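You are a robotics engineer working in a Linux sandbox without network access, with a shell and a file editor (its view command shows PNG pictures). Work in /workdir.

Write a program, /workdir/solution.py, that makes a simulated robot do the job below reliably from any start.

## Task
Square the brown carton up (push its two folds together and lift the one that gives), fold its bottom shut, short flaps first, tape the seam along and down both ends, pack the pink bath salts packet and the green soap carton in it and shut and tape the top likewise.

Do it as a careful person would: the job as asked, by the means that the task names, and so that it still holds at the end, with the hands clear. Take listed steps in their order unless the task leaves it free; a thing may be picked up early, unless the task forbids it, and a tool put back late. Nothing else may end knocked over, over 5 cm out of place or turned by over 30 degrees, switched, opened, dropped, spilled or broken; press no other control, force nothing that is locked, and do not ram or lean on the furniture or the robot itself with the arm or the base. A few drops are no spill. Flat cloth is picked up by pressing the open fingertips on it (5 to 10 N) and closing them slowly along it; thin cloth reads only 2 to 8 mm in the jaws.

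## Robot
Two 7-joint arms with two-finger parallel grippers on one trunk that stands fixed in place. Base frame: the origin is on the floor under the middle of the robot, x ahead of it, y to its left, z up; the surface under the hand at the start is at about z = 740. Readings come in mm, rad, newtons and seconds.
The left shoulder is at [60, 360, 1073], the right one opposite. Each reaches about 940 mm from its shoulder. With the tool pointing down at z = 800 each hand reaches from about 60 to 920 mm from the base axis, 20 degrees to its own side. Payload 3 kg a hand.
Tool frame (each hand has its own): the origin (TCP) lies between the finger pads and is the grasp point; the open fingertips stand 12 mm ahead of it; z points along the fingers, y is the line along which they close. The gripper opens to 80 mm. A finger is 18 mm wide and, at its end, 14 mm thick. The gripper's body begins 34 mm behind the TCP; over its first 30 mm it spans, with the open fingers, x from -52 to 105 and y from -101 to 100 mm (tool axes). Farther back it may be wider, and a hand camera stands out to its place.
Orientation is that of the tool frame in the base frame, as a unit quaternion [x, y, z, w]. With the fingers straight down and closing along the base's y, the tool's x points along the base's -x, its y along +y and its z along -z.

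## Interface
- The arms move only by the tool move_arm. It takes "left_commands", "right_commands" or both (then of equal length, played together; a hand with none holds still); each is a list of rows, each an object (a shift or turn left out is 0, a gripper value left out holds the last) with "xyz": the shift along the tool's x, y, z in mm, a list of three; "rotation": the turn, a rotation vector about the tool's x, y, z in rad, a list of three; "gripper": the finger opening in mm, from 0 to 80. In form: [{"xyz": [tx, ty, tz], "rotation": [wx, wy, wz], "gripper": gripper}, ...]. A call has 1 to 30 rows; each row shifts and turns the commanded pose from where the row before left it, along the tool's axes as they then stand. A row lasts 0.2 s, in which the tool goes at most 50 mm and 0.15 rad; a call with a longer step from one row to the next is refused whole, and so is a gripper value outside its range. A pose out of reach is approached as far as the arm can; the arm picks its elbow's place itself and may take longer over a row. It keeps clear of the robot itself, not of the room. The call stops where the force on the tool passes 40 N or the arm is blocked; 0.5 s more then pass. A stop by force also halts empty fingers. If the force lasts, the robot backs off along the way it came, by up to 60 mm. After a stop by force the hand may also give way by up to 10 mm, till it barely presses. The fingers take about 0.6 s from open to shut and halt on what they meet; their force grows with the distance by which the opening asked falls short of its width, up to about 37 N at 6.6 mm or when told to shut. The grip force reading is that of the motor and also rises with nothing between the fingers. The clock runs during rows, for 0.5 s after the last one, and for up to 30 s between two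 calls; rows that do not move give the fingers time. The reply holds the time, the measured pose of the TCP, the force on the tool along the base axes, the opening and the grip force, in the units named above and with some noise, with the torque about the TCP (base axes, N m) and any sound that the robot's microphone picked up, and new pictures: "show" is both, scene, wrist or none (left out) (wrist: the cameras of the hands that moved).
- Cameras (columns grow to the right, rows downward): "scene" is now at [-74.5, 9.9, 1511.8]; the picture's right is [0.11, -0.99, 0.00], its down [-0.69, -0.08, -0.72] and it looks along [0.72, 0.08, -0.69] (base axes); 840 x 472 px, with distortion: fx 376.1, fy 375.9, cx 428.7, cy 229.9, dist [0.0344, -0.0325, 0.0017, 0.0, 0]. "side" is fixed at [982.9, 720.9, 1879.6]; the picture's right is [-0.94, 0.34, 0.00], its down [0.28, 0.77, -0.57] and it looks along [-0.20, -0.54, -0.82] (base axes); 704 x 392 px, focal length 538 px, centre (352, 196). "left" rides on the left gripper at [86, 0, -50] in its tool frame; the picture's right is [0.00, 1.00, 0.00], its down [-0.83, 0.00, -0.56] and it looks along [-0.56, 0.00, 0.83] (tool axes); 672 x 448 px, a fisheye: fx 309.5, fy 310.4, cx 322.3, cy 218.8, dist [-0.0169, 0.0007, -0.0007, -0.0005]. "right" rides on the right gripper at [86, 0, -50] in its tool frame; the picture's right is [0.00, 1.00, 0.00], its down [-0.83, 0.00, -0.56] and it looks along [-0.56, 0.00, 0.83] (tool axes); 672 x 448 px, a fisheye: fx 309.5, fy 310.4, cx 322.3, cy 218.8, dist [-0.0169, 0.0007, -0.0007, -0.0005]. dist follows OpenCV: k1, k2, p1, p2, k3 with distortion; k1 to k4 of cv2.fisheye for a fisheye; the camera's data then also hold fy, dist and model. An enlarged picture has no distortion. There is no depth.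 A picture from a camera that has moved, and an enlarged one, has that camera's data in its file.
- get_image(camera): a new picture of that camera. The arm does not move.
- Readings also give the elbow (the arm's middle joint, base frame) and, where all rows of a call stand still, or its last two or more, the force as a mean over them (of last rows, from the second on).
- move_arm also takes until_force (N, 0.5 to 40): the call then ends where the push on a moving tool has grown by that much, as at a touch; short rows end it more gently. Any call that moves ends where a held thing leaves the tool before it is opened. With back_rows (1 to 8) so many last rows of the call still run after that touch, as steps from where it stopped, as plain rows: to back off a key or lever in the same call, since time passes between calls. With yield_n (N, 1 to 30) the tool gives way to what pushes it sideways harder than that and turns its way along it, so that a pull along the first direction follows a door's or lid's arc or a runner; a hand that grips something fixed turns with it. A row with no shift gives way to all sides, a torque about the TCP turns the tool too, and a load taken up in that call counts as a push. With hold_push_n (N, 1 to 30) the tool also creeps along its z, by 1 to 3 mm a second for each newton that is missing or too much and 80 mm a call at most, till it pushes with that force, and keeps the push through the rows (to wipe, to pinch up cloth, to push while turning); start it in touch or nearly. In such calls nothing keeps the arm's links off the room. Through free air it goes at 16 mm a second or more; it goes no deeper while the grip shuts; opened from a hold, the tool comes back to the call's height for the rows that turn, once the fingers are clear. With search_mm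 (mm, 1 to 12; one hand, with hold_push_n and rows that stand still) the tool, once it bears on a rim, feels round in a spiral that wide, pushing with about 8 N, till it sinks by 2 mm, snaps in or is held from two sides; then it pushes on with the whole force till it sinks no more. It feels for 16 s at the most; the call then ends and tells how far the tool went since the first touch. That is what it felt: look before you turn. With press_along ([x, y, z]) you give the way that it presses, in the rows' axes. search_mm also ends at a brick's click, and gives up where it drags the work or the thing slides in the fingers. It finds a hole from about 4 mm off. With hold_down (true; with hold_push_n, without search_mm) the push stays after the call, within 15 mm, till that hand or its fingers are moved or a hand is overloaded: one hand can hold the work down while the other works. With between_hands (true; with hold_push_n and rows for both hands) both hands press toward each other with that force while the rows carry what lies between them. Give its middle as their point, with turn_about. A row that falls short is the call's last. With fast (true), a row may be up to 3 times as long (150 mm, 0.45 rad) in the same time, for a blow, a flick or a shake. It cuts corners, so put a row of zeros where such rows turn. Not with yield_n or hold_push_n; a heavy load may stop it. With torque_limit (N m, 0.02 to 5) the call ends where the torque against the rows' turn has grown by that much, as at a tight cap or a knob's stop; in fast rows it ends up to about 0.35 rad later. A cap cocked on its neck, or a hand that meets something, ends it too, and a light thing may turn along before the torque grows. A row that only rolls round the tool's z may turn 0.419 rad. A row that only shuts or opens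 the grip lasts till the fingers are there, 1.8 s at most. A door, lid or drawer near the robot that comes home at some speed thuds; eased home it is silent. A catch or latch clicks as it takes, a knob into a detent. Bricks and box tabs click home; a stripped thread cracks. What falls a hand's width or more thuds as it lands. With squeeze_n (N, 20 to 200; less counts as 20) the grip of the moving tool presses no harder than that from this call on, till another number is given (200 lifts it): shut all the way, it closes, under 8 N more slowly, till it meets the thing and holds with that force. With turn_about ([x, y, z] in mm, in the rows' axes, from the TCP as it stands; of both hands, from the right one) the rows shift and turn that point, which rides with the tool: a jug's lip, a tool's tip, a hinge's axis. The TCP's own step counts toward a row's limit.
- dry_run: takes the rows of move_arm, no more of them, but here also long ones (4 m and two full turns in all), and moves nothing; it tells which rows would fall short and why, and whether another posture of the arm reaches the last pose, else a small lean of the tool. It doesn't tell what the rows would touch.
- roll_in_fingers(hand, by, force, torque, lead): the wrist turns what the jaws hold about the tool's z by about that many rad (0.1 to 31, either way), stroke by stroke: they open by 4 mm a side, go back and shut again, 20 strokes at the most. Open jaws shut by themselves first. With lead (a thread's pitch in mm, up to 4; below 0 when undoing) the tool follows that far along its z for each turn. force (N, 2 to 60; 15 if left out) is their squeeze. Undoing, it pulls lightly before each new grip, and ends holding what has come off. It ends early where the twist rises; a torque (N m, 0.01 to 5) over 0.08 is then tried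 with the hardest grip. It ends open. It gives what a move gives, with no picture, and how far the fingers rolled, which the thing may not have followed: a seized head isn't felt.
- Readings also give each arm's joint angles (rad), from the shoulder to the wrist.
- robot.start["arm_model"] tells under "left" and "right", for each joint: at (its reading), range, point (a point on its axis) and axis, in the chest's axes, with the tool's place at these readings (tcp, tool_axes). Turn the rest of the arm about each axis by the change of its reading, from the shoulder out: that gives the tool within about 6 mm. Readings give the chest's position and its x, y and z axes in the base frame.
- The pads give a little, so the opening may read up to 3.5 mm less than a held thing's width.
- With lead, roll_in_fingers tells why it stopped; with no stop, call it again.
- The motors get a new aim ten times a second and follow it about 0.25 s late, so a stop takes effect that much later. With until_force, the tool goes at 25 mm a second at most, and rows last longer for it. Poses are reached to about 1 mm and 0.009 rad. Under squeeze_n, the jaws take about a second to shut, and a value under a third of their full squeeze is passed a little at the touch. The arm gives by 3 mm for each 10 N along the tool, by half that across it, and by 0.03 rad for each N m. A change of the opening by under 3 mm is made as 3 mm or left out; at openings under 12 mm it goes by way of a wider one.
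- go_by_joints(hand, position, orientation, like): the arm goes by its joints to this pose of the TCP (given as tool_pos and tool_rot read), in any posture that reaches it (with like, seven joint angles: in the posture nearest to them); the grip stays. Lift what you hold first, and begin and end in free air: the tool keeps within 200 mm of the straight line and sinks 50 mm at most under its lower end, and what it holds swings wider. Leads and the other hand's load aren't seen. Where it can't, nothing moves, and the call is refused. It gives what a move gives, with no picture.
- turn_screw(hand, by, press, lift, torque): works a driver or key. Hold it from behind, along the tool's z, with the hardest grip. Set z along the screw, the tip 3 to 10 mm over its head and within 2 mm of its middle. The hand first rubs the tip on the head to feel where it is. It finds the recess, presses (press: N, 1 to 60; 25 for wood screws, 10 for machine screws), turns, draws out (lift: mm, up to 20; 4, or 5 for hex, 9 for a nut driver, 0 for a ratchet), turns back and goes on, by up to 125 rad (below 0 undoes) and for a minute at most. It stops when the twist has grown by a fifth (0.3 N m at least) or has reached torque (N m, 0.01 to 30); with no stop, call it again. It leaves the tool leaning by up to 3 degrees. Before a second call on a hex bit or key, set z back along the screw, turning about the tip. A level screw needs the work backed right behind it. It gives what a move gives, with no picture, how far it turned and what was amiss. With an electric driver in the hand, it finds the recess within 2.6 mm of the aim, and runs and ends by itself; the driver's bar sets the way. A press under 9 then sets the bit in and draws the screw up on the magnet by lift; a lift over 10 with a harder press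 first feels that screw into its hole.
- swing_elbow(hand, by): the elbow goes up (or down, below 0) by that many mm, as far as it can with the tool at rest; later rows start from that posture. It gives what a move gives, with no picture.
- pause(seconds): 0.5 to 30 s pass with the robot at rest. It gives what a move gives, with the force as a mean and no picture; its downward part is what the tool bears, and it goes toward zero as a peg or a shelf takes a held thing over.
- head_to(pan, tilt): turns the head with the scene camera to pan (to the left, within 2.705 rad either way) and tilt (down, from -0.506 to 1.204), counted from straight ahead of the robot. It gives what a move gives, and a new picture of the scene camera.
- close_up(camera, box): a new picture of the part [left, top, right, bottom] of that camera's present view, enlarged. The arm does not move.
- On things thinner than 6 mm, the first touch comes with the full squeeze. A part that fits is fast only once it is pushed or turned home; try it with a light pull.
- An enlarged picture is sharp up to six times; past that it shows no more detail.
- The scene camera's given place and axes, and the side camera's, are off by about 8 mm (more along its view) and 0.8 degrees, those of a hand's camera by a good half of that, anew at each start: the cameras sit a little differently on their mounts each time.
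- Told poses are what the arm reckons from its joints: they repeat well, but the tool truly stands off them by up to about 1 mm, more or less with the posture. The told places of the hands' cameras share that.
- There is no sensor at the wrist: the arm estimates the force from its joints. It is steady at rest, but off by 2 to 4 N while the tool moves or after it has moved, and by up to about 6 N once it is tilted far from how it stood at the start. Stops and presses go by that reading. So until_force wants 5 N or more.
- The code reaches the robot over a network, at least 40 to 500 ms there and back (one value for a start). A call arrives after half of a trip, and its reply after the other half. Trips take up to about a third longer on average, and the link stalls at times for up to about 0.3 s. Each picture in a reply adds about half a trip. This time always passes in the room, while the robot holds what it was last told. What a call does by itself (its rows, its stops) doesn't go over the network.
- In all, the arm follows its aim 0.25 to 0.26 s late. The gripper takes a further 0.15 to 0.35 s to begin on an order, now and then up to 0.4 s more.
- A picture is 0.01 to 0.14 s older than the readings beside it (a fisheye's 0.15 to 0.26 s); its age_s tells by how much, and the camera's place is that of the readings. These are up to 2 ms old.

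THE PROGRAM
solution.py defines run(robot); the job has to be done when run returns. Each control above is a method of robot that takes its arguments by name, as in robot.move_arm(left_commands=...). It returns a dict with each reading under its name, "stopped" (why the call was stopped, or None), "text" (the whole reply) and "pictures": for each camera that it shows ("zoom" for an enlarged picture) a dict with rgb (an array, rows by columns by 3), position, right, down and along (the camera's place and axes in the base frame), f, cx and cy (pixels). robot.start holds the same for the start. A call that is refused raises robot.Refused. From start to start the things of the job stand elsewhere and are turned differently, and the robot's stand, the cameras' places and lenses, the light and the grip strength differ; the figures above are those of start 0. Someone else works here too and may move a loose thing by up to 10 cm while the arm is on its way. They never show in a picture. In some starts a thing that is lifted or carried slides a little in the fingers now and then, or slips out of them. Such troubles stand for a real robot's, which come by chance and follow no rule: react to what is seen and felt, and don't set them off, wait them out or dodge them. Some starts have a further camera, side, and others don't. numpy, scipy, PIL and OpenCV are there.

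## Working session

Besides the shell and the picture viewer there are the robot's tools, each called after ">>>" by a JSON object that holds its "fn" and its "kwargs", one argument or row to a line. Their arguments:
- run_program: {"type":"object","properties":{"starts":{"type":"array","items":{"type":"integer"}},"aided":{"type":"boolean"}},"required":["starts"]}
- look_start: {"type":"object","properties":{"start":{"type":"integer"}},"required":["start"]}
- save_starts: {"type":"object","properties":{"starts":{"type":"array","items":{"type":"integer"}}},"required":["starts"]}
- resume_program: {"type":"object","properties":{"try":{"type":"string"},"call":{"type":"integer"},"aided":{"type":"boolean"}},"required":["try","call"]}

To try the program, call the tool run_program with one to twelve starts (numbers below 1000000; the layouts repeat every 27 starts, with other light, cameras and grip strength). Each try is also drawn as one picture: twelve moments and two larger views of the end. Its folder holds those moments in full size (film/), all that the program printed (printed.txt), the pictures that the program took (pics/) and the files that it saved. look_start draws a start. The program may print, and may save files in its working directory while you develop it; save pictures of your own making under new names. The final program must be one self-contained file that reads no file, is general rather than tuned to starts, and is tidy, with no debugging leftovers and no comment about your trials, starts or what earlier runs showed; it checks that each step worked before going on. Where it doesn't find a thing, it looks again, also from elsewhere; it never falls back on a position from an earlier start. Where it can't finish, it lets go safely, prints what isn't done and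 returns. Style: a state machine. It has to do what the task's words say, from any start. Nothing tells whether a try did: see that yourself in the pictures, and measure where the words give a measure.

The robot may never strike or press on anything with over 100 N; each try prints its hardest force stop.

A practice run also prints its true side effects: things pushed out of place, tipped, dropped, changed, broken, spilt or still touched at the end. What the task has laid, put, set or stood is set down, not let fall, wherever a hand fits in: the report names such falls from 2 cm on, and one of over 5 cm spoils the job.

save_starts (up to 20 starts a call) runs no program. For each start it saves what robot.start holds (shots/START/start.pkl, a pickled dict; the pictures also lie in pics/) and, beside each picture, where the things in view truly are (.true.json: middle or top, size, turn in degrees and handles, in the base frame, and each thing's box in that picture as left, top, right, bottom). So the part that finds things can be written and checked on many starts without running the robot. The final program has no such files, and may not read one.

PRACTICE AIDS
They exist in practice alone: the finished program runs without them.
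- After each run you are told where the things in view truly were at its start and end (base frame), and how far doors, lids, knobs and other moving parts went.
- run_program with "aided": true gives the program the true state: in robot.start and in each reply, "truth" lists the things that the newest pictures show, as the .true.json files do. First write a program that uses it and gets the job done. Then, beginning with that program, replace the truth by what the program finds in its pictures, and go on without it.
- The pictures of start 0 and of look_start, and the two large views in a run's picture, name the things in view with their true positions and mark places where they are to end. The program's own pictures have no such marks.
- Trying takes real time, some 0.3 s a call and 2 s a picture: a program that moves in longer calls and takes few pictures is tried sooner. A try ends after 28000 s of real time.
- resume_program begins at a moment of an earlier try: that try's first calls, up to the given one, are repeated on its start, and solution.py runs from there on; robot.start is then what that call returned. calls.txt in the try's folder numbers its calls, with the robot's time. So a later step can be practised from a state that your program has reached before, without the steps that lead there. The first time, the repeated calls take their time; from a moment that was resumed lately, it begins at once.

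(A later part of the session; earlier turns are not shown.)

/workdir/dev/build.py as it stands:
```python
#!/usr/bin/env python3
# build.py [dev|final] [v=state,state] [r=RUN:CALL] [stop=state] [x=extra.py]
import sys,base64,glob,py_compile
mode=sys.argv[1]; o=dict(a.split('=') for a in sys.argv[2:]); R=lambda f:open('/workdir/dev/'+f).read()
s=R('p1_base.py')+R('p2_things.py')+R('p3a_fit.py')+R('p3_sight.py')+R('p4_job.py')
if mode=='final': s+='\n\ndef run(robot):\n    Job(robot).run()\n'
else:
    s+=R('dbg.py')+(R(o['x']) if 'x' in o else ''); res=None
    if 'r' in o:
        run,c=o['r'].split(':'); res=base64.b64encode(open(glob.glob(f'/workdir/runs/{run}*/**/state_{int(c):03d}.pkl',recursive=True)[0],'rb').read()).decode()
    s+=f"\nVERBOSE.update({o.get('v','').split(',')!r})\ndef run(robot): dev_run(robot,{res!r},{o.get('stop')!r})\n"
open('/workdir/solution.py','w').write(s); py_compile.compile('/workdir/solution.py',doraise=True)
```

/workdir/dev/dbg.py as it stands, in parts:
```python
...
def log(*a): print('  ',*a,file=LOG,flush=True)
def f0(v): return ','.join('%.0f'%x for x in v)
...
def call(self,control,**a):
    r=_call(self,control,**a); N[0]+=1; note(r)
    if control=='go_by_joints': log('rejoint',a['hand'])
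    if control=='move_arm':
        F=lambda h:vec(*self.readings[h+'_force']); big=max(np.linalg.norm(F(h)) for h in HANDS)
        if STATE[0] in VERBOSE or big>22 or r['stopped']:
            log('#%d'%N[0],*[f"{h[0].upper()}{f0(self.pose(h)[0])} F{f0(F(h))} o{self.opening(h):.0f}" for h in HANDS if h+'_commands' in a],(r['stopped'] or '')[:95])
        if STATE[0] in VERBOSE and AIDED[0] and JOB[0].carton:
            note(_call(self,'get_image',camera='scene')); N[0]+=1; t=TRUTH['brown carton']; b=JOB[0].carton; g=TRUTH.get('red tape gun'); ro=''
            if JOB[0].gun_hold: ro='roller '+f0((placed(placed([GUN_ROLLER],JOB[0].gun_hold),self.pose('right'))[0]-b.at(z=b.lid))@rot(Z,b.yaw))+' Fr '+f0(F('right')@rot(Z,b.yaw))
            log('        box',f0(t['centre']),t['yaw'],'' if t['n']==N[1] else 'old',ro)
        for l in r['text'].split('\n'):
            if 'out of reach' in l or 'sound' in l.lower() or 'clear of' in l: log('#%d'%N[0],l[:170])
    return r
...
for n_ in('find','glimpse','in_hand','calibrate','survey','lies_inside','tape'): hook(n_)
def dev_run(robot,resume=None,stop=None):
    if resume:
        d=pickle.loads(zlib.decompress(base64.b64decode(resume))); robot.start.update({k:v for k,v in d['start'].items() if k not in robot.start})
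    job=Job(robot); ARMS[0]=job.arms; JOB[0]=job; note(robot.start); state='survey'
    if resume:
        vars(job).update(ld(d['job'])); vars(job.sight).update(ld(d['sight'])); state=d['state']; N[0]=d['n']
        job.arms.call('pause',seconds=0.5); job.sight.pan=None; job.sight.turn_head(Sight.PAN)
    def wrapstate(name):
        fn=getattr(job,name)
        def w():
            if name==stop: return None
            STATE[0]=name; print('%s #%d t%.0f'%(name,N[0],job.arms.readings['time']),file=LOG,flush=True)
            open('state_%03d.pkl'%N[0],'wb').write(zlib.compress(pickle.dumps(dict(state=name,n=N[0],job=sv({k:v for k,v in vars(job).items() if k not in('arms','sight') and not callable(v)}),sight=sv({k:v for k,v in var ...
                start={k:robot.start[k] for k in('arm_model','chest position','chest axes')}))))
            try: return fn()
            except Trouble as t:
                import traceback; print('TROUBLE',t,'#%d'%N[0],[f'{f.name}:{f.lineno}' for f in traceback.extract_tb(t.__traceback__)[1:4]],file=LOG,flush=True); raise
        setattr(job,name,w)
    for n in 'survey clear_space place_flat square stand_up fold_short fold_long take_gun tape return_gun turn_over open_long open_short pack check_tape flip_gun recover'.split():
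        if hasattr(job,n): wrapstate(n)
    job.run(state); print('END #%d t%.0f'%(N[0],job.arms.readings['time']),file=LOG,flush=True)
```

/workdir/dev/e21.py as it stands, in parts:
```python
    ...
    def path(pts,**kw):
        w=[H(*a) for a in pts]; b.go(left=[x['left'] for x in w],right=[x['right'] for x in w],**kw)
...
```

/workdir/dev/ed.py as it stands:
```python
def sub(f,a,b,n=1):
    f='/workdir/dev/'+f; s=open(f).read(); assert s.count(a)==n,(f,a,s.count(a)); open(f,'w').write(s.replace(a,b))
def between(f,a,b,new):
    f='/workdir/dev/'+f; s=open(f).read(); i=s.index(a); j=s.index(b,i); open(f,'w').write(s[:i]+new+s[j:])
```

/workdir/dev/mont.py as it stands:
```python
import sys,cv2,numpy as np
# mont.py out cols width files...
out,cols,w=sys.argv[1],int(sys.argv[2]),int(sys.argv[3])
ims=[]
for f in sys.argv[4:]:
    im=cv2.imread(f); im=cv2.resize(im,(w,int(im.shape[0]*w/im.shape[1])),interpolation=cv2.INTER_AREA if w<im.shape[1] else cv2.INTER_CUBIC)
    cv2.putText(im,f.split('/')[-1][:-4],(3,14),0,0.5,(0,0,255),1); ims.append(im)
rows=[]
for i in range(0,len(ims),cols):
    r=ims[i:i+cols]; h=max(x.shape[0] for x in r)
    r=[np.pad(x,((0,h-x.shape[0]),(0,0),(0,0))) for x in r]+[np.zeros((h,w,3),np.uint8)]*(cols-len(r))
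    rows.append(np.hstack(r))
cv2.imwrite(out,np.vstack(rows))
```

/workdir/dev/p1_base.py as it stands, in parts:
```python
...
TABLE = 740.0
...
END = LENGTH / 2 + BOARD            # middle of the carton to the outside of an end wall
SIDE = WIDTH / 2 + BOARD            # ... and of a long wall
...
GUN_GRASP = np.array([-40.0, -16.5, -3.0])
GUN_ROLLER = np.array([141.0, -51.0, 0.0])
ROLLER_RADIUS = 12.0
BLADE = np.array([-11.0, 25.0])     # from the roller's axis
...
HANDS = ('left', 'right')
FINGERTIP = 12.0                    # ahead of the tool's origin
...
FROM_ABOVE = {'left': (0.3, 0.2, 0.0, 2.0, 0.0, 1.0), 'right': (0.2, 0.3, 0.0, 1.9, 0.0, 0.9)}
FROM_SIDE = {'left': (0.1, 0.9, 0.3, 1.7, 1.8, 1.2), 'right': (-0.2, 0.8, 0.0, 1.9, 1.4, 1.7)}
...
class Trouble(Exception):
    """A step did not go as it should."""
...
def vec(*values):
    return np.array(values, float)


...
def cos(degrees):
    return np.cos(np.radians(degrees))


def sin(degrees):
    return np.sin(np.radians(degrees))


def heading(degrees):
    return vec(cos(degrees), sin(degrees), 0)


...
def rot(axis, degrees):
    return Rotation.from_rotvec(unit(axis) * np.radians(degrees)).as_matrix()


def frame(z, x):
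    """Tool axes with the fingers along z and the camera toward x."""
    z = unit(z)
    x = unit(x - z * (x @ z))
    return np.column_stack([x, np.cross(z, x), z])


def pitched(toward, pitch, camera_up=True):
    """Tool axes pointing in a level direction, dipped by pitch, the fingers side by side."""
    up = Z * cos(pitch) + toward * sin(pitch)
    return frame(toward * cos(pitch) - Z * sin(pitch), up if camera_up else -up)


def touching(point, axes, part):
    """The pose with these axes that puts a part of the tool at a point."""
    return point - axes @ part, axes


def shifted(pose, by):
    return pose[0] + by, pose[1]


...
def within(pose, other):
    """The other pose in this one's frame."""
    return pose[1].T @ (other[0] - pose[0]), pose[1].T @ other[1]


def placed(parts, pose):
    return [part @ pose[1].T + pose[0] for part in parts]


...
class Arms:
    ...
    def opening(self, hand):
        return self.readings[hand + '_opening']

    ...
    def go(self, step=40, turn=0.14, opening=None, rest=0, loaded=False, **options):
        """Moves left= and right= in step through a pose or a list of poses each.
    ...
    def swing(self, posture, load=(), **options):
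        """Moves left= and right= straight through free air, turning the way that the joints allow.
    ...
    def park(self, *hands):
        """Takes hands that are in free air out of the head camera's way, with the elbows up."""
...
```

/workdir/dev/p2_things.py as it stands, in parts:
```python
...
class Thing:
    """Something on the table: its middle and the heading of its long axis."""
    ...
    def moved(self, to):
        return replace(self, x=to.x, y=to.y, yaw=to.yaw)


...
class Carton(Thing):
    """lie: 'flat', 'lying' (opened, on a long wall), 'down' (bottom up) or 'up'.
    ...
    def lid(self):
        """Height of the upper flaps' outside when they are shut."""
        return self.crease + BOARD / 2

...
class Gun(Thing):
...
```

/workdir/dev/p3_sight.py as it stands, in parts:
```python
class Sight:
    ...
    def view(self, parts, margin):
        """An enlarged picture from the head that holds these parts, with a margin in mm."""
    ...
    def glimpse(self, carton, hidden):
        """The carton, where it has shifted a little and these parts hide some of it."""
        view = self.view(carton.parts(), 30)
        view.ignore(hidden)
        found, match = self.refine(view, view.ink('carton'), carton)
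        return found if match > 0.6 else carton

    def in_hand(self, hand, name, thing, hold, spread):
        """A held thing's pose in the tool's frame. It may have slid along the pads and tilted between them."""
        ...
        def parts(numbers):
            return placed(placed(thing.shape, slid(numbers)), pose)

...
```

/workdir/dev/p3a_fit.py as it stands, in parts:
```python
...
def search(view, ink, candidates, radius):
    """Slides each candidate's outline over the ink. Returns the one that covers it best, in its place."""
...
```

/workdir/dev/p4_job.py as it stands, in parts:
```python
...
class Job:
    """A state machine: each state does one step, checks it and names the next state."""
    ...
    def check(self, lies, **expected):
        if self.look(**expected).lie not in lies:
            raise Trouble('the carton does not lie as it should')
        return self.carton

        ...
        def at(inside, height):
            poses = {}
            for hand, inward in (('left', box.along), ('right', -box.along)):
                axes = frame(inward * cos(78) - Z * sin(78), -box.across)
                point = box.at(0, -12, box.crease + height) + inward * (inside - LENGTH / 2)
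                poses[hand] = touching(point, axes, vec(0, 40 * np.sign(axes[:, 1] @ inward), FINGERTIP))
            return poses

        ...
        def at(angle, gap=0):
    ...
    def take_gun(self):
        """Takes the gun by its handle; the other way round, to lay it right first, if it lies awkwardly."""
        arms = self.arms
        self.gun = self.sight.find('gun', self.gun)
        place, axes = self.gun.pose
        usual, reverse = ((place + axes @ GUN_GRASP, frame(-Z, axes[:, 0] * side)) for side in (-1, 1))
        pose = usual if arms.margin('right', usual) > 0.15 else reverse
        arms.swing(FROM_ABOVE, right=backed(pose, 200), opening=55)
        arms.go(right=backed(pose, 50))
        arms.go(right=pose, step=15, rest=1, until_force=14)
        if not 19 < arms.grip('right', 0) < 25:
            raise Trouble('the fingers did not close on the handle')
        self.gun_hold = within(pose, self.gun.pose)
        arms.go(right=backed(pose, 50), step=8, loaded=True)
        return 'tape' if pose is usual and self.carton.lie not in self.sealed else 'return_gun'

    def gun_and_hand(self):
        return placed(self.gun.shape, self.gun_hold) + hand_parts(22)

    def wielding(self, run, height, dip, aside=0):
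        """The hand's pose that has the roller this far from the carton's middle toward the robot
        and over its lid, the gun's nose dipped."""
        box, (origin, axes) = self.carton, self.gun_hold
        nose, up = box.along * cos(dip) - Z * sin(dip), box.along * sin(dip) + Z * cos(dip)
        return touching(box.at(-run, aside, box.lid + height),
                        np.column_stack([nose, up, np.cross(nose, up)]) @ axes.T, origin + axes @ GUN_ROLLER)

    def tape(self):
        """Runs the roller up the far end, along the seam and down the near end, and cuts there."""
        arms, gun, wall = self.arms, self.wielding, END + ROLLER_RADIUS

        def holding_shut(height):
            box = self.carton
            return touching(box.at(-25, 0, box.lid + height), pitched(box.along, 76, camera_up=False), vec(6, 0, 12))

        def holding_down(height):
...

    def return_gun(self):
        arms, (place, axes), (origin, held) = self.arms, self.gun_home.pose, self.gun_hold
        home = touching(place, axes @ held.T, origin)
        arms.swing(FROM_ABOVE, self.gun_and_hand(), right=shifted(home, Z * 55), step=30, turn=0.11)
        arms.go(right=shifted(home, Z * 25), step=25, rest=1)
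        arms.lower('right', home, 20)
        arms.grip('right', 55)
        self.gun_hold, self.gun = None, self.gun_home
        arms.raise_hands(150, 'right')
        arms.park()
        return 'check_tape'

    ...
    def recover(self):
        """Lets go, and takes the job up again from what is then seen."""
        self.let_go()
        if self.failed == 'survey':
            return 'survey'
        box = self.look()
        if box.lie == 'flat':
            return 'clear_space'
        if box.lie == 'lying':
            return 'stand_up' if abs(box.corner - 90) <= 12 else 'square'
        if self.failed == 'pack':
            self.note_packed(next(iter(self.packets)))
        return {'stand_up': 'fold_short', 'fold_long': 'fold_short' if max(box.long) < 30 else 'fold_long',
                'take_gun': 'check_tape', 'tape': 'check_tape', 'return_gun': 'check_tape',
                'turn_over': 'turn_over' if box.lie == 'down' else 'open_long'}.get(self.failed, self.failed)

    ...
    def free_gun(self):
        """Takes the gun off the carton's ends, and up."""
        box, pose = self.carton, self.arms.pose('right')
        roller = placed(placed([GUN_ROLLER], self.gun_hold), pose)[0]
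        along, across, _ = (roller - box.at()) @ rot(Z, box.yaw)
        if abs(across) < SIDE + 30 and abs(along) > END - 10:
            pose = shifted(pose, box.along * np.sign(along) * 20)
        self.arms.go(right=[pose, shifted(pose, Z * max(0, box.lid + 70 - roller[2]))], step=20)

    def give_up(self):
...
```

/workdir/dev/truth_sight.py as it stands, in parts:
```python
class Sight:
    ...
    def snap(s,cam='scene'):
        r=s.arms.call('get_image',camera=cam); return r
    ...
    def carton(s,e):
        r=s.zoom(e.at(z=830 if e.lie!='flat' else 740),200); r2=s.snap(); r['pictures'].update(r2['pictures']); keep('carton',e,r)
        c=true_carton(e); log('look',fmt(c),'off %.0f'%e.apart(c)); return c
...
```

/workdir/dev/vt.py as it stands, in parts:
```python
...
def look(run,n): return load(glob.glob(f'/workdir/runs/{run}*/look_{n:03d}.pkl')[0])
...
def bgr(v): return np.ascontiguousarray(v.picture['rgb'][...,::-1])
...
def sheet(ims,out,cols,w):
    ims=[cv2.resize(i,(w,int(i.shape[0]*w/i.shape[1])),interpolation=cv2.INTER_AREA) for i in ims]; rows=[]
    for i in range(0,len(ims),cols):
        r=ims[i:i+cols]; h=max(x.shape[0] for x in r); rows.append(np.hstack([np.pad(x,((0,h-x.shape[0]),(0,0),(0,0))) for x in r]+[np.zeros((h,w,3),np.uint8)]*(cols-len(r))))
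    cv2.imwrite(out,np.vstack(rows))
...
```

```bash
cd /workdir/dev; python3 - <<'EOF'
from ed import *
between('p4_job.py','    def tape(self):','    def return_gun(self):','''    def beside_carton(self, run):
        return self.wielding(run, TABLE + 60 - self.carton.lid, 70, -210)

    def pressing(self, along, height, camera_up):
        """The left hand's pose with a fingertip on each long flap, at this height over the lid."""
        box = self.carton
        return touching(box.at(along, 0, box.lid + height), pitched(box.along, 76, camera_up),
                        vec(-6 if camera_up else 6, 0, FINGERTIP))

    def roller_place(self):
        """Where the roller is: toward the robot from the carton's middle, aside, and over the lid."""
        box, roller = self.carton, placed(placed([GUN_ROLLER], self.gun_hold), self.arms.pose('right'))[0]
        return (roller - box.at(z=box.lid)) @ rot(Z, box.yaw) * (-1, 1, 1)

    def tape_far_end(self):
        """Holds the long flaps shut, and runs the roller up the far end and on to the lid."""
        arms, gun, wall, grasped = self.arms, self.wielding, END + ROLLER_RADIUS, self.gun_hold
        arms.swing(FROM_SIDE, self.gun_and_hand(), right=self.beside_carton(-50), step=30, turn=0.11, rest=2)
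        origin, axes = self.gun_hold = self.sight.in_hand('right', 'gun', self.gun, grasped, (5, 4, 4))
        slide, tilt = within(grasped, self.gun_hold)
        if np.linalg.norm(slide) > 14 or Rotation.from_matrix(tilt).magnitude() > np.radians(6):
            raise Trouble('the gun has slid in the fingers')
        self.check((self.carton.lie,))
        arms.swing(FROM_ABOVE, left=self.pressing(-25, 130, False), opening=56)
        arms.go(left=self.pressing(-25, 55, False))
        arms.go(left=self.pressing(-25, -7, False), step=8, rest=1)
        arms.go(right=[gun(-wall - 22, -62, 90, -125), gun(-wall - 20, -62, 90)], step=25, rest=1)
        arms.go(right=gun(12 - wall, -62, 90), step=5, rest=2)
        arms.go(right=[gun(12 - wall, 0, 90), gun(10 - wall, 21, 90), gun(-96, 21, 90)], step=5, loaded=True)
        for height in (11, 8, 5, 2):
            arms.go(right=gun(-96, height, 90), step=4, rest=1, loaded=True)
            if self.roller_place()[2] > height + 1.5:      # the lid bears the roller, and so tells where it is
                self.gun_hold = origin + axes[:, 0] * (self.roller_place()[2] - ROLLER_RADIUS), axes
                return 'tape_seam'
        raise Trouble('the roller does not meet the lid')

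    def tape_seam(self):
        """Runs the roller along the seam; the left hand gives way and takes hold again behind it."""
        arms, gun, box = self.arms, self.wielding, self.carton
        arms.go(right=[gun(-96, 9, 90), gun(-65, 9, 90)], step=5, rest=1, loaded=True)
        arms.go(left=[self.pressing(-60, 65, False), shifted(self.pressing(-65, 120, False), box.across * 200)])
        arms.go(right=gun(-20, 9, 90), step=10, rest=1, loaded=True)
        self.carton = self.sight.glimpse(replace(box, long=(90, 90), short=(90, 90)),
                                         placed(self.gun_and_hand(), arms.pose('right')))
        arms.go(right=[gun(40, 7.5, 45), gun(85, 5, 5)], step=10, turn=0.1, rest=1, loaded=True)
        arms.swing(FROM_ABOVE, left=shifted(self.pressing(25, 70, True), box.across * 100))
        arms.go(left=[self.pressing(25, 50, True), self.pressing(25, 15, True)])
        arms.go(left=self.pressing(25, -5, True), step=5, rest=1)
        return 'tape_near_end'

    def tape_near_end(self):
        """Runs the roller down the near end. That nudges the carton, and so tells where its wall is."""
        arms, gun, wall = self.arms, self.wielding, END + ROLLER_RADIUS
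        arms.go(right=[gun(wall + 6, 5, 5), gun(wall + 6, -9, 5)], step=6, loaded=True)
        arms.go(right=[gun(wall - 5, -9, 5), gun(wall - 7, -40, 8), gun(wall - 9, -66, 15)], step=4, rest=1, loaded=True)
        self.carton = self.carton.moved(Thing(*self.carton.at(wall - self.roller_place()[0])[:2], self.carton.yaw))
        return 'cut_tape'

    def cut_tape(self):
        """Tips the gun up until its blade meets the wall."""
        arms, gun, wall = self.arms, self.wielding, END + ROLLER_RADIUS
        cutting = END + BLADE @ vec(cos(56), sin(56))
        arms.go(right=[gun(wall + 5, -66, 18), gun(wall + 5, -62, 40), gun(cutting + 4, -62, 56)], step=12, turn=0.1, loaded=True)
        arms.go(right=gun(cutting - 6, -62, 56), step=3, rest=2, loaded=True)
        arms.go(right=gun(cutting + 20, -55, 56), step=12, loaded=True)
        arms.go(right=[gun(cutting + 20, -30, 75, -60), gun(cutting + 15, -30, 80, -130), self.beside_carton(0)], step=30)
        arms.go(left=[self.pressing(25, 40, True), shifted(self.pressing(-50, 120, True), self.carton.across * 100)])
        return 'return_gun'

''')
sub('p4_job.py',"return 'tape' if pose","return 'tape_far_end' if pose")
sub('p4_job.py',"'take_gun': 'check_tape', 'tape': 'check_tape', 'return_gun': 'check_tape',","**dict.fromkeys(('take_gun', 'tape_far_end', 'tape_seam', 'tape_near_end', 'cut_tape', 'return_gun'), 'check_tape'),")
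sub('p4_job.py','''        box, pose = self.carton, self.arms.pose('right')
        roller = placed(placed([GUN_ROLLER], self.gun_hold), pose)[0]
        along, across, _ = (roller - box.at()) @ rot(Z, box.yaw)
        if abs(across) < SIDE + 30 and abs(along) > END - 10:
            pose = shifted(pose, box.along * np.sign(along) * 20)
        self.arms.go(right=[pose, shifted(pose, Z * max(0, box.lid + 70 - roller[2]))], step=20)
''','''        pose, (run, aside, height) = self.arms.pose('right'), self.roller_place()
        if abs(aside) < SIDE + 30 and abs(run) > END - 10:
            pose = shifted(pose, -self.carton.along * np.sign(run) * 20)
        self.arms.go(right=[pose, shifted(pose, Z * max(0, 70 - height))], step=20)
''')
sub('dbg.py','take_gun tape return_gun','take_gun tape_far_end tape_seam tape_near_end cut_tape return_gun')
sub('dbg.py',"state=d['state'];","state={'tape':'tape_far_end'}.get(d['state'],d['state']);")
sub('dbg.py',"""ro='roller '+f0((placed(placed([GUN_ROLLER],JOB[0].gun_hold),self.pose('right'))[0]-b.at(z=b.lid))@rot(Z,b.yaw))+""","""ro='roller %s'%JOB[0].roller_place()+""")
sub('dbg.py',"""            log('#%d'%N[0],*[f"{h[0].upper()}{f0(self.pose(h)[0])} F{f0(F(h))} o{self.opening(h):.0f}" for h in HANDS if h+'_commands' in a],(r['stopped'] or '')[:95])
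        if STATE[0] in VERBOSE and AIDED[0] and JOB[0].carton:""","""            line=['#%d'%N[0],*[f"{h[0].upper()}{f0(self.pose(h)[0])} F{f0(F(h))} o{self.opening(h):.0f}" for h in HANDS if h+'_commands' in a],(r['stopped'] or '')[:95]]
            if not(STATE[0] in VERBOSE and AIDED[0] and JOB[0].carton): log(*line)
        if STATE[0] in VERBOSE and AIDED[0] and JOB[0].carton:""")
sub('dbg.py',"log('        box',","log(*line,'| box',")
sub('dbg.py',"def dev_run(","""def snap(name,parts=None,margin=60):
    j=JOB[0]; v=j.sight.view(parts or j.carton.parts(),margin); cv2.imwrite('snap_%s.png'%name,np.ascontiguousarray(v.picture['rgb'][...,::-1])); PICS.clear()
def dev_run(""")
EOF
cat > x2.py <<'EOF'
def cut_tape(self):
    arms, gun, wall = self.arms, self.wielding, END + ROLLER_RADIUS
    cutting = END + BLADE @ vec(cos(56), sin(56))
    def away(n):
        arms.go(right=[gun(wall+30,-55,40),gun(wall+90,-35,15)],step=15,turn=0.1,loaded=True); snap(n,margin=120)
    away('a')
    for i,gap in enumerate((10,4,-1,-6)):
        arms.go(right=[gun(wall+30,-55,40),gun(cutting+12,-62,56)],step=15,turn=0.1,loaded=True)
        arms.go(right=gun(cutting+gap,-62,56),step=3,rest=2,loaded=True); away('bcde'[i])
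    arms.go(right=[gun(cutting + 20, -30, 75, -60), gun(cutting + 15, -30, 80, -130), self.beside_carton(0)], step=30)
    arms.go(left=[self.pressing(25, 40, True), shifted(self.pressing(-50, 120, True), self.carton.across * 100)])
    return 'return_gun'
Job.cut_tape=cut_tape
EOF
./build.py dev v=tape_far_end,tape_seam,tape_near_end,cut_tape r=047_start4:289 x=x2.py
```

```text
(no output)
```

>>> {"fn": "resume_program", "kwargs": {
  "try": "047_start4",
  "call": 289,
  "aided": true
}}

```text
start 4: the program ran to its end; ended at 686 s after 73 calls; force stops 0; side effects: none; picture: runs/050_start4/film.png
truly, at the start (base frame, mm): pink bath salts packet middle [612.0, 196.0, 761.0], turned -114.0 degrees; brown carton inside top [710.0, -25.0, 818.0], turned -90.0 degrees; green soap carton middle [752.0, 138.0, 756.0], turned -98.0 degrees; brown carton back bottom flap middle [666.0, -175.0, 751.0], turned to 0.0 degrees (shut 90.0, open 0.0); brown carton right bottom flap middle [670.0, -205.0, 744.0], turned to -0.0 degrees (shut 90.0, open 0.0); brown carton back wall middle [755.0, -175.0, 751.0], turned to 178.0 degrees (shut 90.0, open 0.0); brown carton back top flap middle [844.0, -175.0, 751.0], turned to 0.0 degrees (shut 90.0, open 0.0); brown carton front bottom flap middle [666.0, -25.0, 742.0], turned to 0.0 degrees (shut 90.0, open 0.0); brown carton left bottom flap middle [670.0, 5.0, 748.0], turned to 0.0 degrees (shut 90.0, open 0.0); brown carton left wall middle [755.0, 5.0, 748.0], turned to 2.0 degrees (shut 90.0, open 0.0); red tape gun middle [794.0, -436.0, 769.0], turned 10.0 degrees; brown carton front top flap middle [844.0, -25.0, 742.0], turned to 0.0 degrees (shut 90.0, open 0.0); brown carton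 left top flap middle [840.0, 5.0, 748.0], turned to 0.0 degrees (shut 90.0, open 0.0)
truly, at the end (base frame, mm): brown carton middle [675.0, -145.0, 792.0], turned 160.0 degrees; green soap carton middle [706.0, -60.0, 801.0], turned -110.0 degrees
truly, parts that move: brown carton back bottom flap turns from 90 (shut) to 0 (open) degrees: 0 at the start, 0 to 0 on the way, 0 at the end; brown carton right bottom flap turns from 90 (shut) to 0 (open) degrees: -0 at the start, -0 to 89.8 on the way, 89.7 at the end; brown carton back wall turns from 90 (shut) to 0 (open) degrees: 178 at the start, 90.7 to 178 on the way, 90.7 at the end; brown carton back top flap turns from 90 (shut) to 0 (open) degrees: 0 at the start, 0 to 90.3 on the way, 90.3 at the end; brown carton front bottom flap turns from 90 (shut) to 0 (open) degrees: 0 at the start, 0 to 90.1 on the way, 90 at the end; brown carton left bottom flap turns from 90 (shut) to 0 (open) degrees: 0 at the start, 0 to 0 on the way, 0 at the end; brown carton left wall turns from 90 (shut) to 0 (open) degrees: 2 at the start, 2 to 89.3 on the way, 89.3 at the end; brown carton front top flap turns from 90 (shut) to 0 (open) degrees: 0 at the start, 0 to 90.3 on the way, 90.3 at the end
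cut_tape: the right hand fell short of its aim
tape: 213 mm along the seam, 90 and 90 mm down the ends
The carton is packed, and taped at the bottom and the top.
```

```bash
cd /workdir/runs; cat 050*/log.txt | cut -c1-150; python3 ../dev/mont.py /tmp/a.png 3 480 050*/snap_*.png
```

```text
tape_far_end #291 t571
   #292 R644,-274,981 F-2,3,-6 o22  | box 671,-144,792 160.0  roller [ -49.5 -210.   -45.3] Fr -3,2,-5
   #294 in_hand gun [2.5 0.  0.9] -0.1 q0.69
   #296 find carton 695,-72 y-19.9 up c90 L42,42 S85,85 q0.86  | d -1.5,-0.6,0.1 c89 L43,43 S87,87
   #297 L675,-63,989 F-0,-1,1 o56  | box 671,-144,792 160.0  roller [ -51.  -208.8  -42.6] Fr -4,3,-7
   #299 L674,-65,912 F-2,-0,-0 o56  | box 671,-144,792 160.0  roller [ -50.9 -208.7  -42.7] Fr -4,2,-8
   #301 L674,-66,858 F-2,-0,13 o55  | box 671,-144,792 160.0  roller [ -50.7 -208.8  -42.5] Fr -4,2,-7
   #303 R860,-130,962 F-2,4,-6 o22  | box 671,-144,792 160.0  roller [-140.6   -0.3  -61.3] Fr -3,3,-6
   #305 R832,-122,962 F2,1,-6 o22  | box 671,-144,792 160.0  roller [-116.6   -2.   -62.2] Fr 2,2,-6
   #307 R819,-116,1045 F-2,2,-7 o22  | box 671,-144,792 160.0  roller [-96.6  -0.9  22. ] Fr -3,1,-7
   #309 R819,-115,1038 F-2,3,1 o22  | box 671,-144,792 160.0  roller [-95.7  -0.5  14.7] Fr -3,2,1
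tape_seam #310 t600
   #311 R790,-104,1037 F-0,3,0 o22  | box 671,-144,792 160.0  roller [-65.2  -0.3  11.8] Fr -1,3,0
   #313 L704,137,972 F0,-2,2 o56  | box 671,-144,792 160.0  roller [-64.6  -0.2  11.8] Fr -2,3,2
   #315 R748,-89,1037 F-2,3,3 o22  | box 671,-144,792 160.0  roller [-20.3   0.6  11.9] Fr -2,2,3
   #318 glimpse carton 699,-72 y-20.0 up c90 L90,90 S90,90 q0.77  | d 2.4,-0.7,-0.0 c89 L90,90 S90,90
   #319 R575,-24,1008 F-2,2,-1 o22  | box 671,-144,792 160.0  roller [34.8 -0.3  7.3] Fr -3,1,-1
   #321 R453,20,901 F-2,4,-2 o22  | box 671,-144,792 160.0  roller [84.  -0.4  8. ] Fr -3,3,-2
   #323 L758,12,928 F-0,-0,1 o56  | box 671,-144,792 160.0  roller [84.  -0.5  8.1] Fr -3,2,-2
   #325 L725,-81,873 F-0,-1,2 o56  | box 671,-144,792 160.0  roller [84.  -0.4  8.1] Fr -3,1,-2
   #327 L725,-82,858 F-5,2,10 o56  | box 671,-144,792 160.0  roller [84.2 -0.5  8.2] Fr -3,2,-3
tape_near_end #328 t626
   #329 R414,34,888 F-2,3,-5 o22  | box 671,-144,792 160.0  roller [126.1   0.5  -8.2] Fr -2,2,-5
   #331 R435,27,860 F-11,6,-5 o22  | box 675,-146,792 160.0  roller [117.4   1.4 -68.8] Fr -13,2,-5
cut_tape #332 t632
   #333 R349,57,892 F-1,4,-6 o22  | box 675,-145,792 160.0  roller [210.7  -1.1 -34.7] Fr -3,3,-6
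   #336 R459,17,937 F-2,3,-5 o22  | box 675,-145,792 160.0  roller [147.3   0.2 -54. ] Fr -3,2,-5
   #337 right hand out of reach, approached as far as the arm can: row 9 (row 9: the arm would meet the other arm; short by 5.0 mm and 0.017 rad)
TROUBLE the right hand fell short of its aim #337 ['cut_tape:1606', 'go:240']
recover #337 t639
   rejoint left
return_gun #343 t654
   #351 find carton 699,-73 y-20.4 up c87 L90,87 S90,90 q0.81  
check_tape #351 t669
   #353 find carton 699,-73 y-20.4 up c87 L90,87 S90,90 q0.81  
   rejoint right
   #360 tape (90.0, 213.0, 90.0)
   #362 find gun 797,-434 y10.2 q0.77  
END #362 t685
```

View /tmp/a.png

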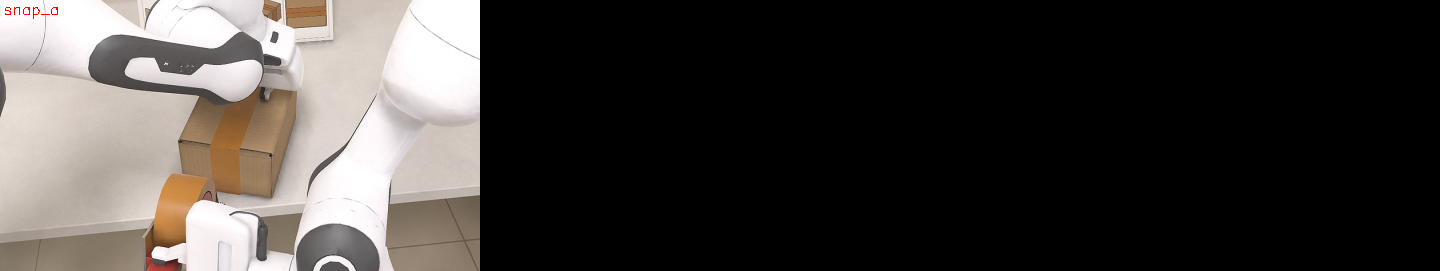

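```bash
cd /workdir/dev; cat > /tmp/t.py <<'EOF'
import sys; sys.path.insert(0,'/workdir/dev')
from vt import *
ims=[cv2.imread('/workdir/runs/050_start4/snap_a.png')]
ims+=[bgr(v) for v in look('050',360)['views'][-2:]]+[bgr(look('050',362)['views'][-1])]
sheet(ims,'/tmp/a.png',2,640)
EOF
python3 /tmp/t.py
```

```text
(no output)
```

View /tmp/a.png

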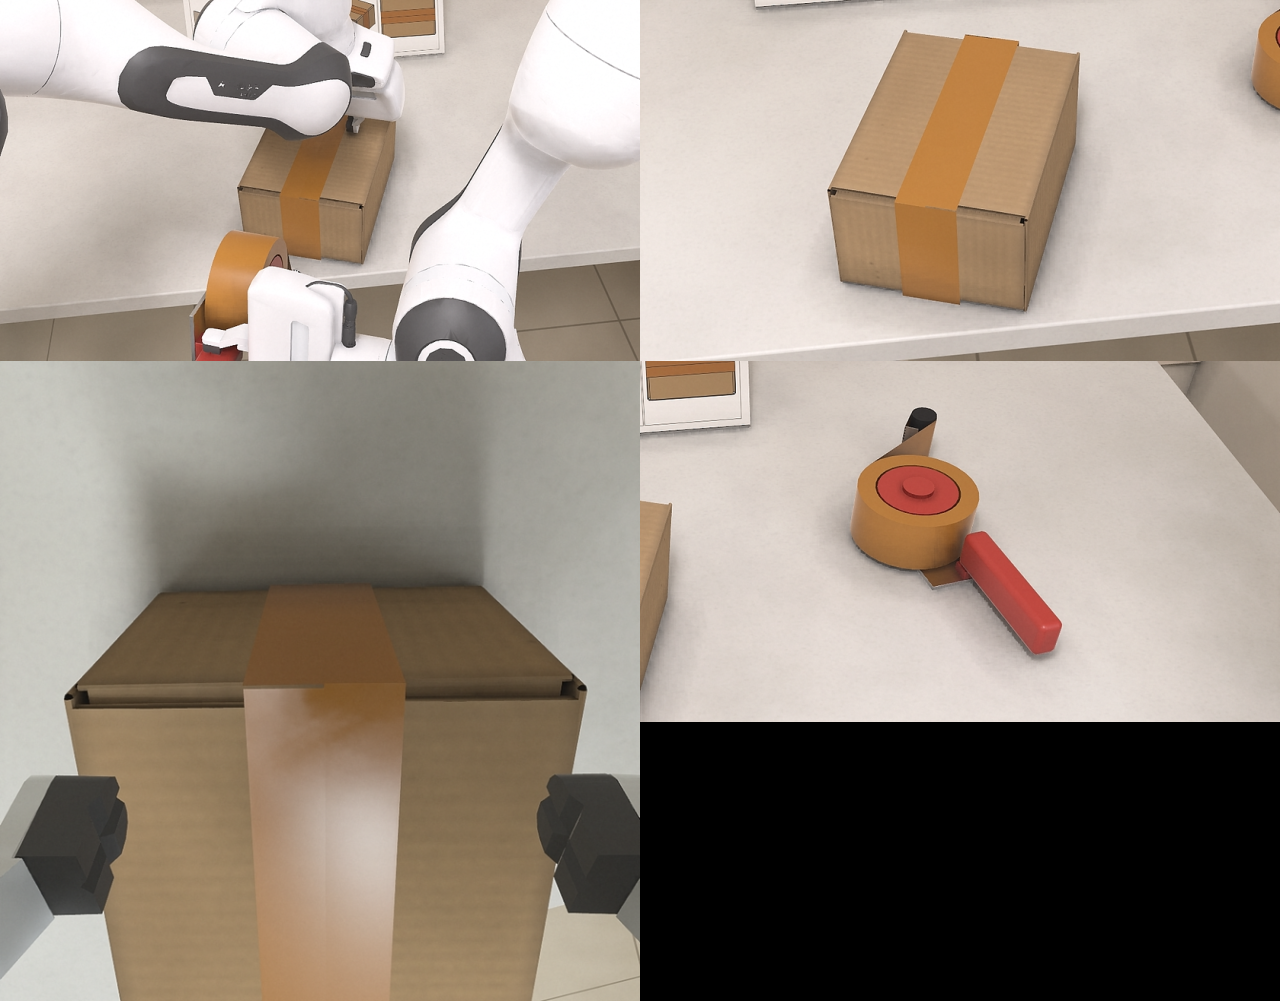

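```bash
cd /workdir/runs; for r in 031 032 033 034; do echo == $r; ls $r*/ $r*/pics | tr '\n' ' ' | cut -c1-400; echo; tail -14 $r*/printed.txt | cut -c1-160; done; cat ../dev/e17.py ../dev/e18.py ../dev/e19.py | cut -c1-220
```

```text
== 031
031_start2/: calls.txt film film.png pics printed.txt solution.py  031_start2/pics: 267_zoom.json 267_zoom.png 269_scene.json 269_scene.png 270_side.json 270_side.png 272_zoom.json 272_zoom.png 273_zoom.json 273_zoom.png 275_zoom.json 275_zoom.png 276_left.json 276_left.png 

 C 675,-267,866 y-12 t90 in 691,-192,911 wall 89 91 b:90 90 89 89 t:-0 - 1 0
NOIK left [0.2 1.6 0.1 0.2 1.4 1.5 1.4]
SHORT left 75 0.10 [ 0.2  1.5 -0.   0.4  1.5  1.6  1.3] ['left hand out of reach, approached as far as the arm can: row 9 (row 9: the arm is stretched; short by
== 032
032_start2/: calls.txt film film.png pics printed.txt solution.py  032_start2/pics: 228_zoom.json 228_zoom.png 230_scene.json 230_scene.png 231_side.json 231_side.png 238_zoom.json 238_zoom.png 240_zoom.json 240_zoom.png 242_zoom.json 242_zoom.png 244_zoom.json 244_zoom.png 246_zoom.json 246_zoom.png 248_zoom.json 248_zoom.png 

hold2 L563,-72,928 F-2,2,13 o80 R718,-205,1114 F1,-2,12 o22
end L563,-72,928 F-3,1,13 o80 R398,-96,960 F2,-2,2 o22[0.07, -0.39, 0.42] [] [664.0, -190.0, 911.0] [433.0, -111.0, 978.0]
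corner L563,-72,928 F-3,1,12 o80 R381,-91,942 F1,-1,0 o22[0.21, 0.18, 0.31] [] [664.0, -190.0, 911.0] [417.0, -106.0, 959.0]
-20 L563,-73,928 F-2,0,12 o80 R382,-90,933 F-2,-1,2 o22[0.04, 0.32, 0.31] [] [664.0, -190.0, 911.0] [417.0, -106.0, 950.0]
-35 L563,-73,928 F-2,0,12 o80 R383,-91,919 F-3,-1,2 o22[0.06, 0.45, 0.31] [] [666.0, -190.0, 911.0] [419.0, -106.0, 936.0]
-55 L564,-72,928 F-1,0,12 o80 R385,-92,898 F-2,-4,1 o22[0.17, 0.38, 0.55] [] [668.0, -188.0, 911.0] [420.0, -107.0, 915.0]
off L564,-72,928 F-1,0,12 o80 R366,-85,898 F2,-5,1 o22[0.19, 0.28, 0.5] [] [668.0, -188.0, 911.0] [402.0, -101.0, 915.0]
== 033
033_start2/: calls.txt film film.png pics printed.txt solution.py  033_start2/pics: 250_zoom.json 250_zoom.png 252_scene.json 252_scene.png 253_side.json 253_side.png 255_zoom.json 255_zoom.png 257_zoom.json 257_zoom.png 259_zoom.json 259_zoom.png 261_zoom.json 261_zoom.png 263_zoom.json 263_zoom.png 265_zoom.json 265_zoom.png 267_zoom.json 267_zoom.png 270_zoom.json 270_zoom.png 272_zoom.json 272

0 L564,-72,928 F-1,0,12 o80 R379,-97,900 F-2,-3,-1 o22[] [668.0, -188.0, 911.0]
20 L564,-72,928 F-1,1,12 o80 R401,-103,960 F-1,-3,-3 o22[] [668.0, -188.0, 911.0]
30 L564,-72,928 F-1,0,12 o80 R420,-108,986 F0,-4,1 o22[] [668.0, -188.0, 911.0]
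40 L564,-72,928 F-1,0,12 o80 R441,-115,1009 F1,-3,-1 o22[] [668.0, -188.0, 911.0]
45 L564,-72,928 F-1,0,12 o80 R453,-119,1018 F1,-2,-3 o22[] [668.0, -188.0, 911.0]
50 L564,-72,928 F-1,0,12 o80 R466,-123,1026 F0,-2,-1 o22[] [668.0, -188.0, 911.0]
55 L564,-72,928 F-1,0,12 o80 R478,-126,1033 F0,-2,-1 o22[] [668.0, -188.0, 911.0]
60 L564,-72,928 F-1,0,12 o80 R490,-130,1039 F-1,-2,0 o22[] [668.0, -188.0, 911.0]
off L564,-72,928 F-1,0,12 o80 R472,-124,1040 F1,-4,-1 o22[] [668.0, -188.0, 911.0]
off L564,-72,928 F-1,0,12 o80 R438,-114,1065 F2,-2,0 o22[] [668.0, -188.0, 911.0]
== 034
034_start2/: calls.txt film film.png pics printed.txt solution.py  034_start2/pics: 251_zoom.json 251_zoom.png 253_scene.json 253_scene.png 254_side.json 254_side.png 258_zoom.json 258_zoom.png 262_zoom.json 262_zoom.png 267_zoom.json 267_zoom.png 271_zoom.json 271_zoom.png 275_zoom.json 275_zoom.png 279_zoom.json 279_zoom.png 284_zoom.json 284_zoom.png 

(55, 1) L564,-72,928 F-0,1,11 o80 R480,-127,1033 F-4,-3,-1 o22[] [ 668. -188.  911.]
(55, 4) L564,-72,928 F1,0,11 o80 R483,-128,1033 F-1,-2,-2 o22[] [ 671. -186.  911.]
(62, 2) L564,-72,928 F1,-0,11 o80 R501,-130,1042 F-6,0,4 o22[] [ 671. -186.  911.]
(62, 5) L565,-72,928 F3,-1,10 o80 R503,-130,1043 F-8,-1,8 o22[] [ 674. -184.  911.]
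(70, 2) L565,-72,928 F4,-1,10 o80 R523,-133,1050 F-13,-1,10 o22[] [ 674. -184.  911.]
(70, 5) L566,-72,928 F5,-1,9 o80 R526,-134,1050 F-14,-0,9 o22[] [ 680. -180.  911.]
(80, 3) L565,-72,928 F4,-1,10 o80 R559,-137,1057 F-14,-1,22 o24[] [ 680. -180.  911.]
def run(robot):
    b=Bot(robot); b.note(robot.pause(seconds=0.5))
    for k in('scene','side'): CAM0[k]={a:v for a,v in b.pic(k).items() if a!='rgb'}
    C=V(667,-190,920); t=-rot(Z,-19)@X; d=np.cross(t,Z)
    def st(k):
        b.show(k,''); print(b.last['right_wrist_torque'],texts(b),end=' '); b.zoom_at('left',C+t*115-Z*40,45); print(b.truth['brown carton inside']['top'],b.truth['red tape gun']['centre'])
    G=lambda s,z,e:gunpose(C+t*s+Z*z,t,e)
    for e in (50,60,70,80):
        a=np.radians(e); s=108.3+max(12,-11*np.cos(a)+25*np.sin(a))-2
        b.go(right=G(s,-55,e),step=8,turn=0.05,hold=2); st(e)
    b.go(right=G(145,-55,80),step=4,hold=2); st('off')
    b.go(right=G(180,-30,80),step=4,hold=2); st('off')
    b.zoom_at('scene',C+t*108-Z*30,80)
def run(robot):
    b=Bot(robot); b.note(robot.pause(seconds=0.5))
    for k in('scene','side'): CAM0[k]={a:v for a,v in b.pic(k).items() if a!='rgb'}
    C=V(690,-192,920); t=-rot(Z,-12)@X; d=np.cross(t,Z)
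    b.go(left=(b.pose('left')[0]+Z*30+d*100,None),right=(b.pose('right')[0]+Z*50-Y*330+X*60,None),step=20)
    b.zoom_at('scene',C+t*30-Z*20,130); b.zoom_at('side',C,130); b.state()
    b.swing(left=(C-t*130+d*170+Z*30,pitched(-d,0),None)); b.zoom_at('left',C-t*100-Z*20,80); b.pic('left')
def run(robot):
    b=Bot(robot); b.note(robot.pause(seconds=0.5))
    for k in('scene','side'): CAM0[k]={a:v for a,v in b.pic(k).items() if a!='rgb'}
    C=V(668,-188,920); t=-rot(Z,-17)@X; d=np.cross(t,Z)
    G=lambda s,z,e:gunpose(C+t*s+Z*z,t,e)
    for e,pen in ((55,1),(55,4),(62,2),(62,5),(70,2),(70,5),(80,3)):
        a=np.radians(e); s=108.3+max(12,-11*np.cos(a)+25*np.sin(a))-pen
        b.go(right=G(s+15,-55,e),step=15,turn=0.1)
        b.go(right=G(s,-55,e),step=4,turn=0.05,hold=3); b.show((e,pen),''); print(texts(b),end=' ')
        b.go(right=G(s+30,-55,e),step=8,hold=2)
        b.zoom_at('left',C+t*125-Z*40,45); p=V(*b.truth['brown carton inside']['top']); print(p); C[:2]=p[:2]
```

```bash
cd /workdir/runs; python3 ../dev/mont.py /tmp/a.png 5 320 032*/pics/248_zoom.png 033*/pics/{255,259,261,265,267,270,272}_zoom.png 034*/pics/{251,258}_zoom.png
```

```text
(no output)
```

View /tmp/a.png

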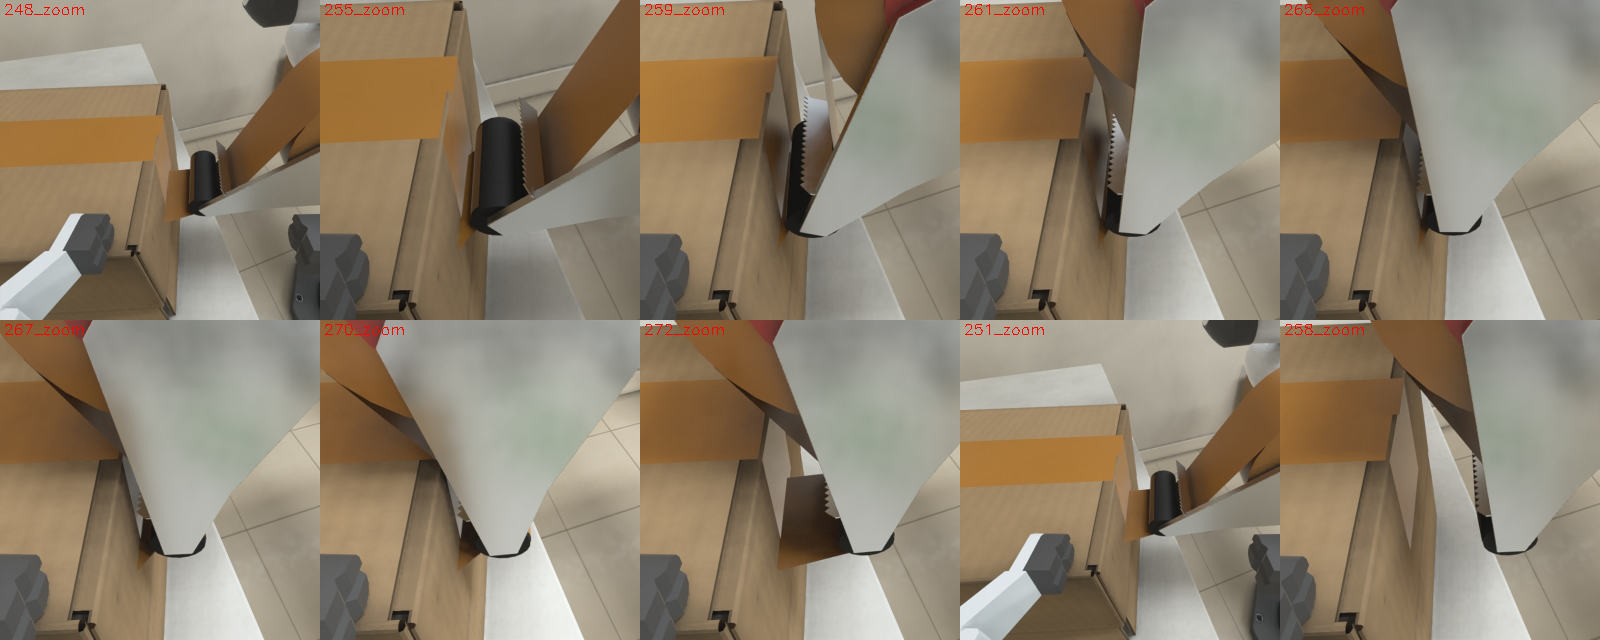

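```bash
cd /workdir/dev; cat > x3.py <<'EOF'
import re
def survey(self):
    arms=self.arms; arms.park(); g=Gun(700,-500,0); self.gun=g
    gun=self.wielding; cutting=END+BLADE@vec(cos(56),sin(56))
    for x,y in((590,-70),(640,-130),(680,-110),(712,-78)):
        box=self.carton=Carton(x,y,-20,'down'); out=[]
        self.gun_hold=within((g.pose[0]+g.pose[1]@GUN_GRASP,frame(-Z,-g.along)),g.pose)
        arms.swing(FROM_SIDE,right=gun(cutting+50,-58,56))
        for al,hd,p,cam in((25,0,76,1),(45,0,76,1),(45,0,85,1),(45,-30,76,1),(45,-75,76,1),(55,-90,76,1),(55,-90,76,0),(45,-75,50,1)):
            pose=touching(box.at(al,0,box.lid),pitched(heading(box.yaw+hd),p,bool(cam)),vec(-6,0,12))
            try: arms.swing(FROM_ABOVE,left=pose,opening=40)
            except Trouble as t: out.append('x'); continue
            ax=arms.pose('right')[1]
            r=arms.robot.dry_run(right_commands=[{'xyz':(ax.T@box.along*5).tolist()}]*30)
            m=re.search(r'rows? (\d+)',r['text']); out.append(int(m.group(1))*5-55 if m and 'short' in r['text'] else 99)
            if len(out)==1: print(r['text'][:200])
        print(x,y,out)
        arms.park('left')
Job.survey=survey
EOF
./build.py dev x=x3.py
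```

```text
(no output)
```

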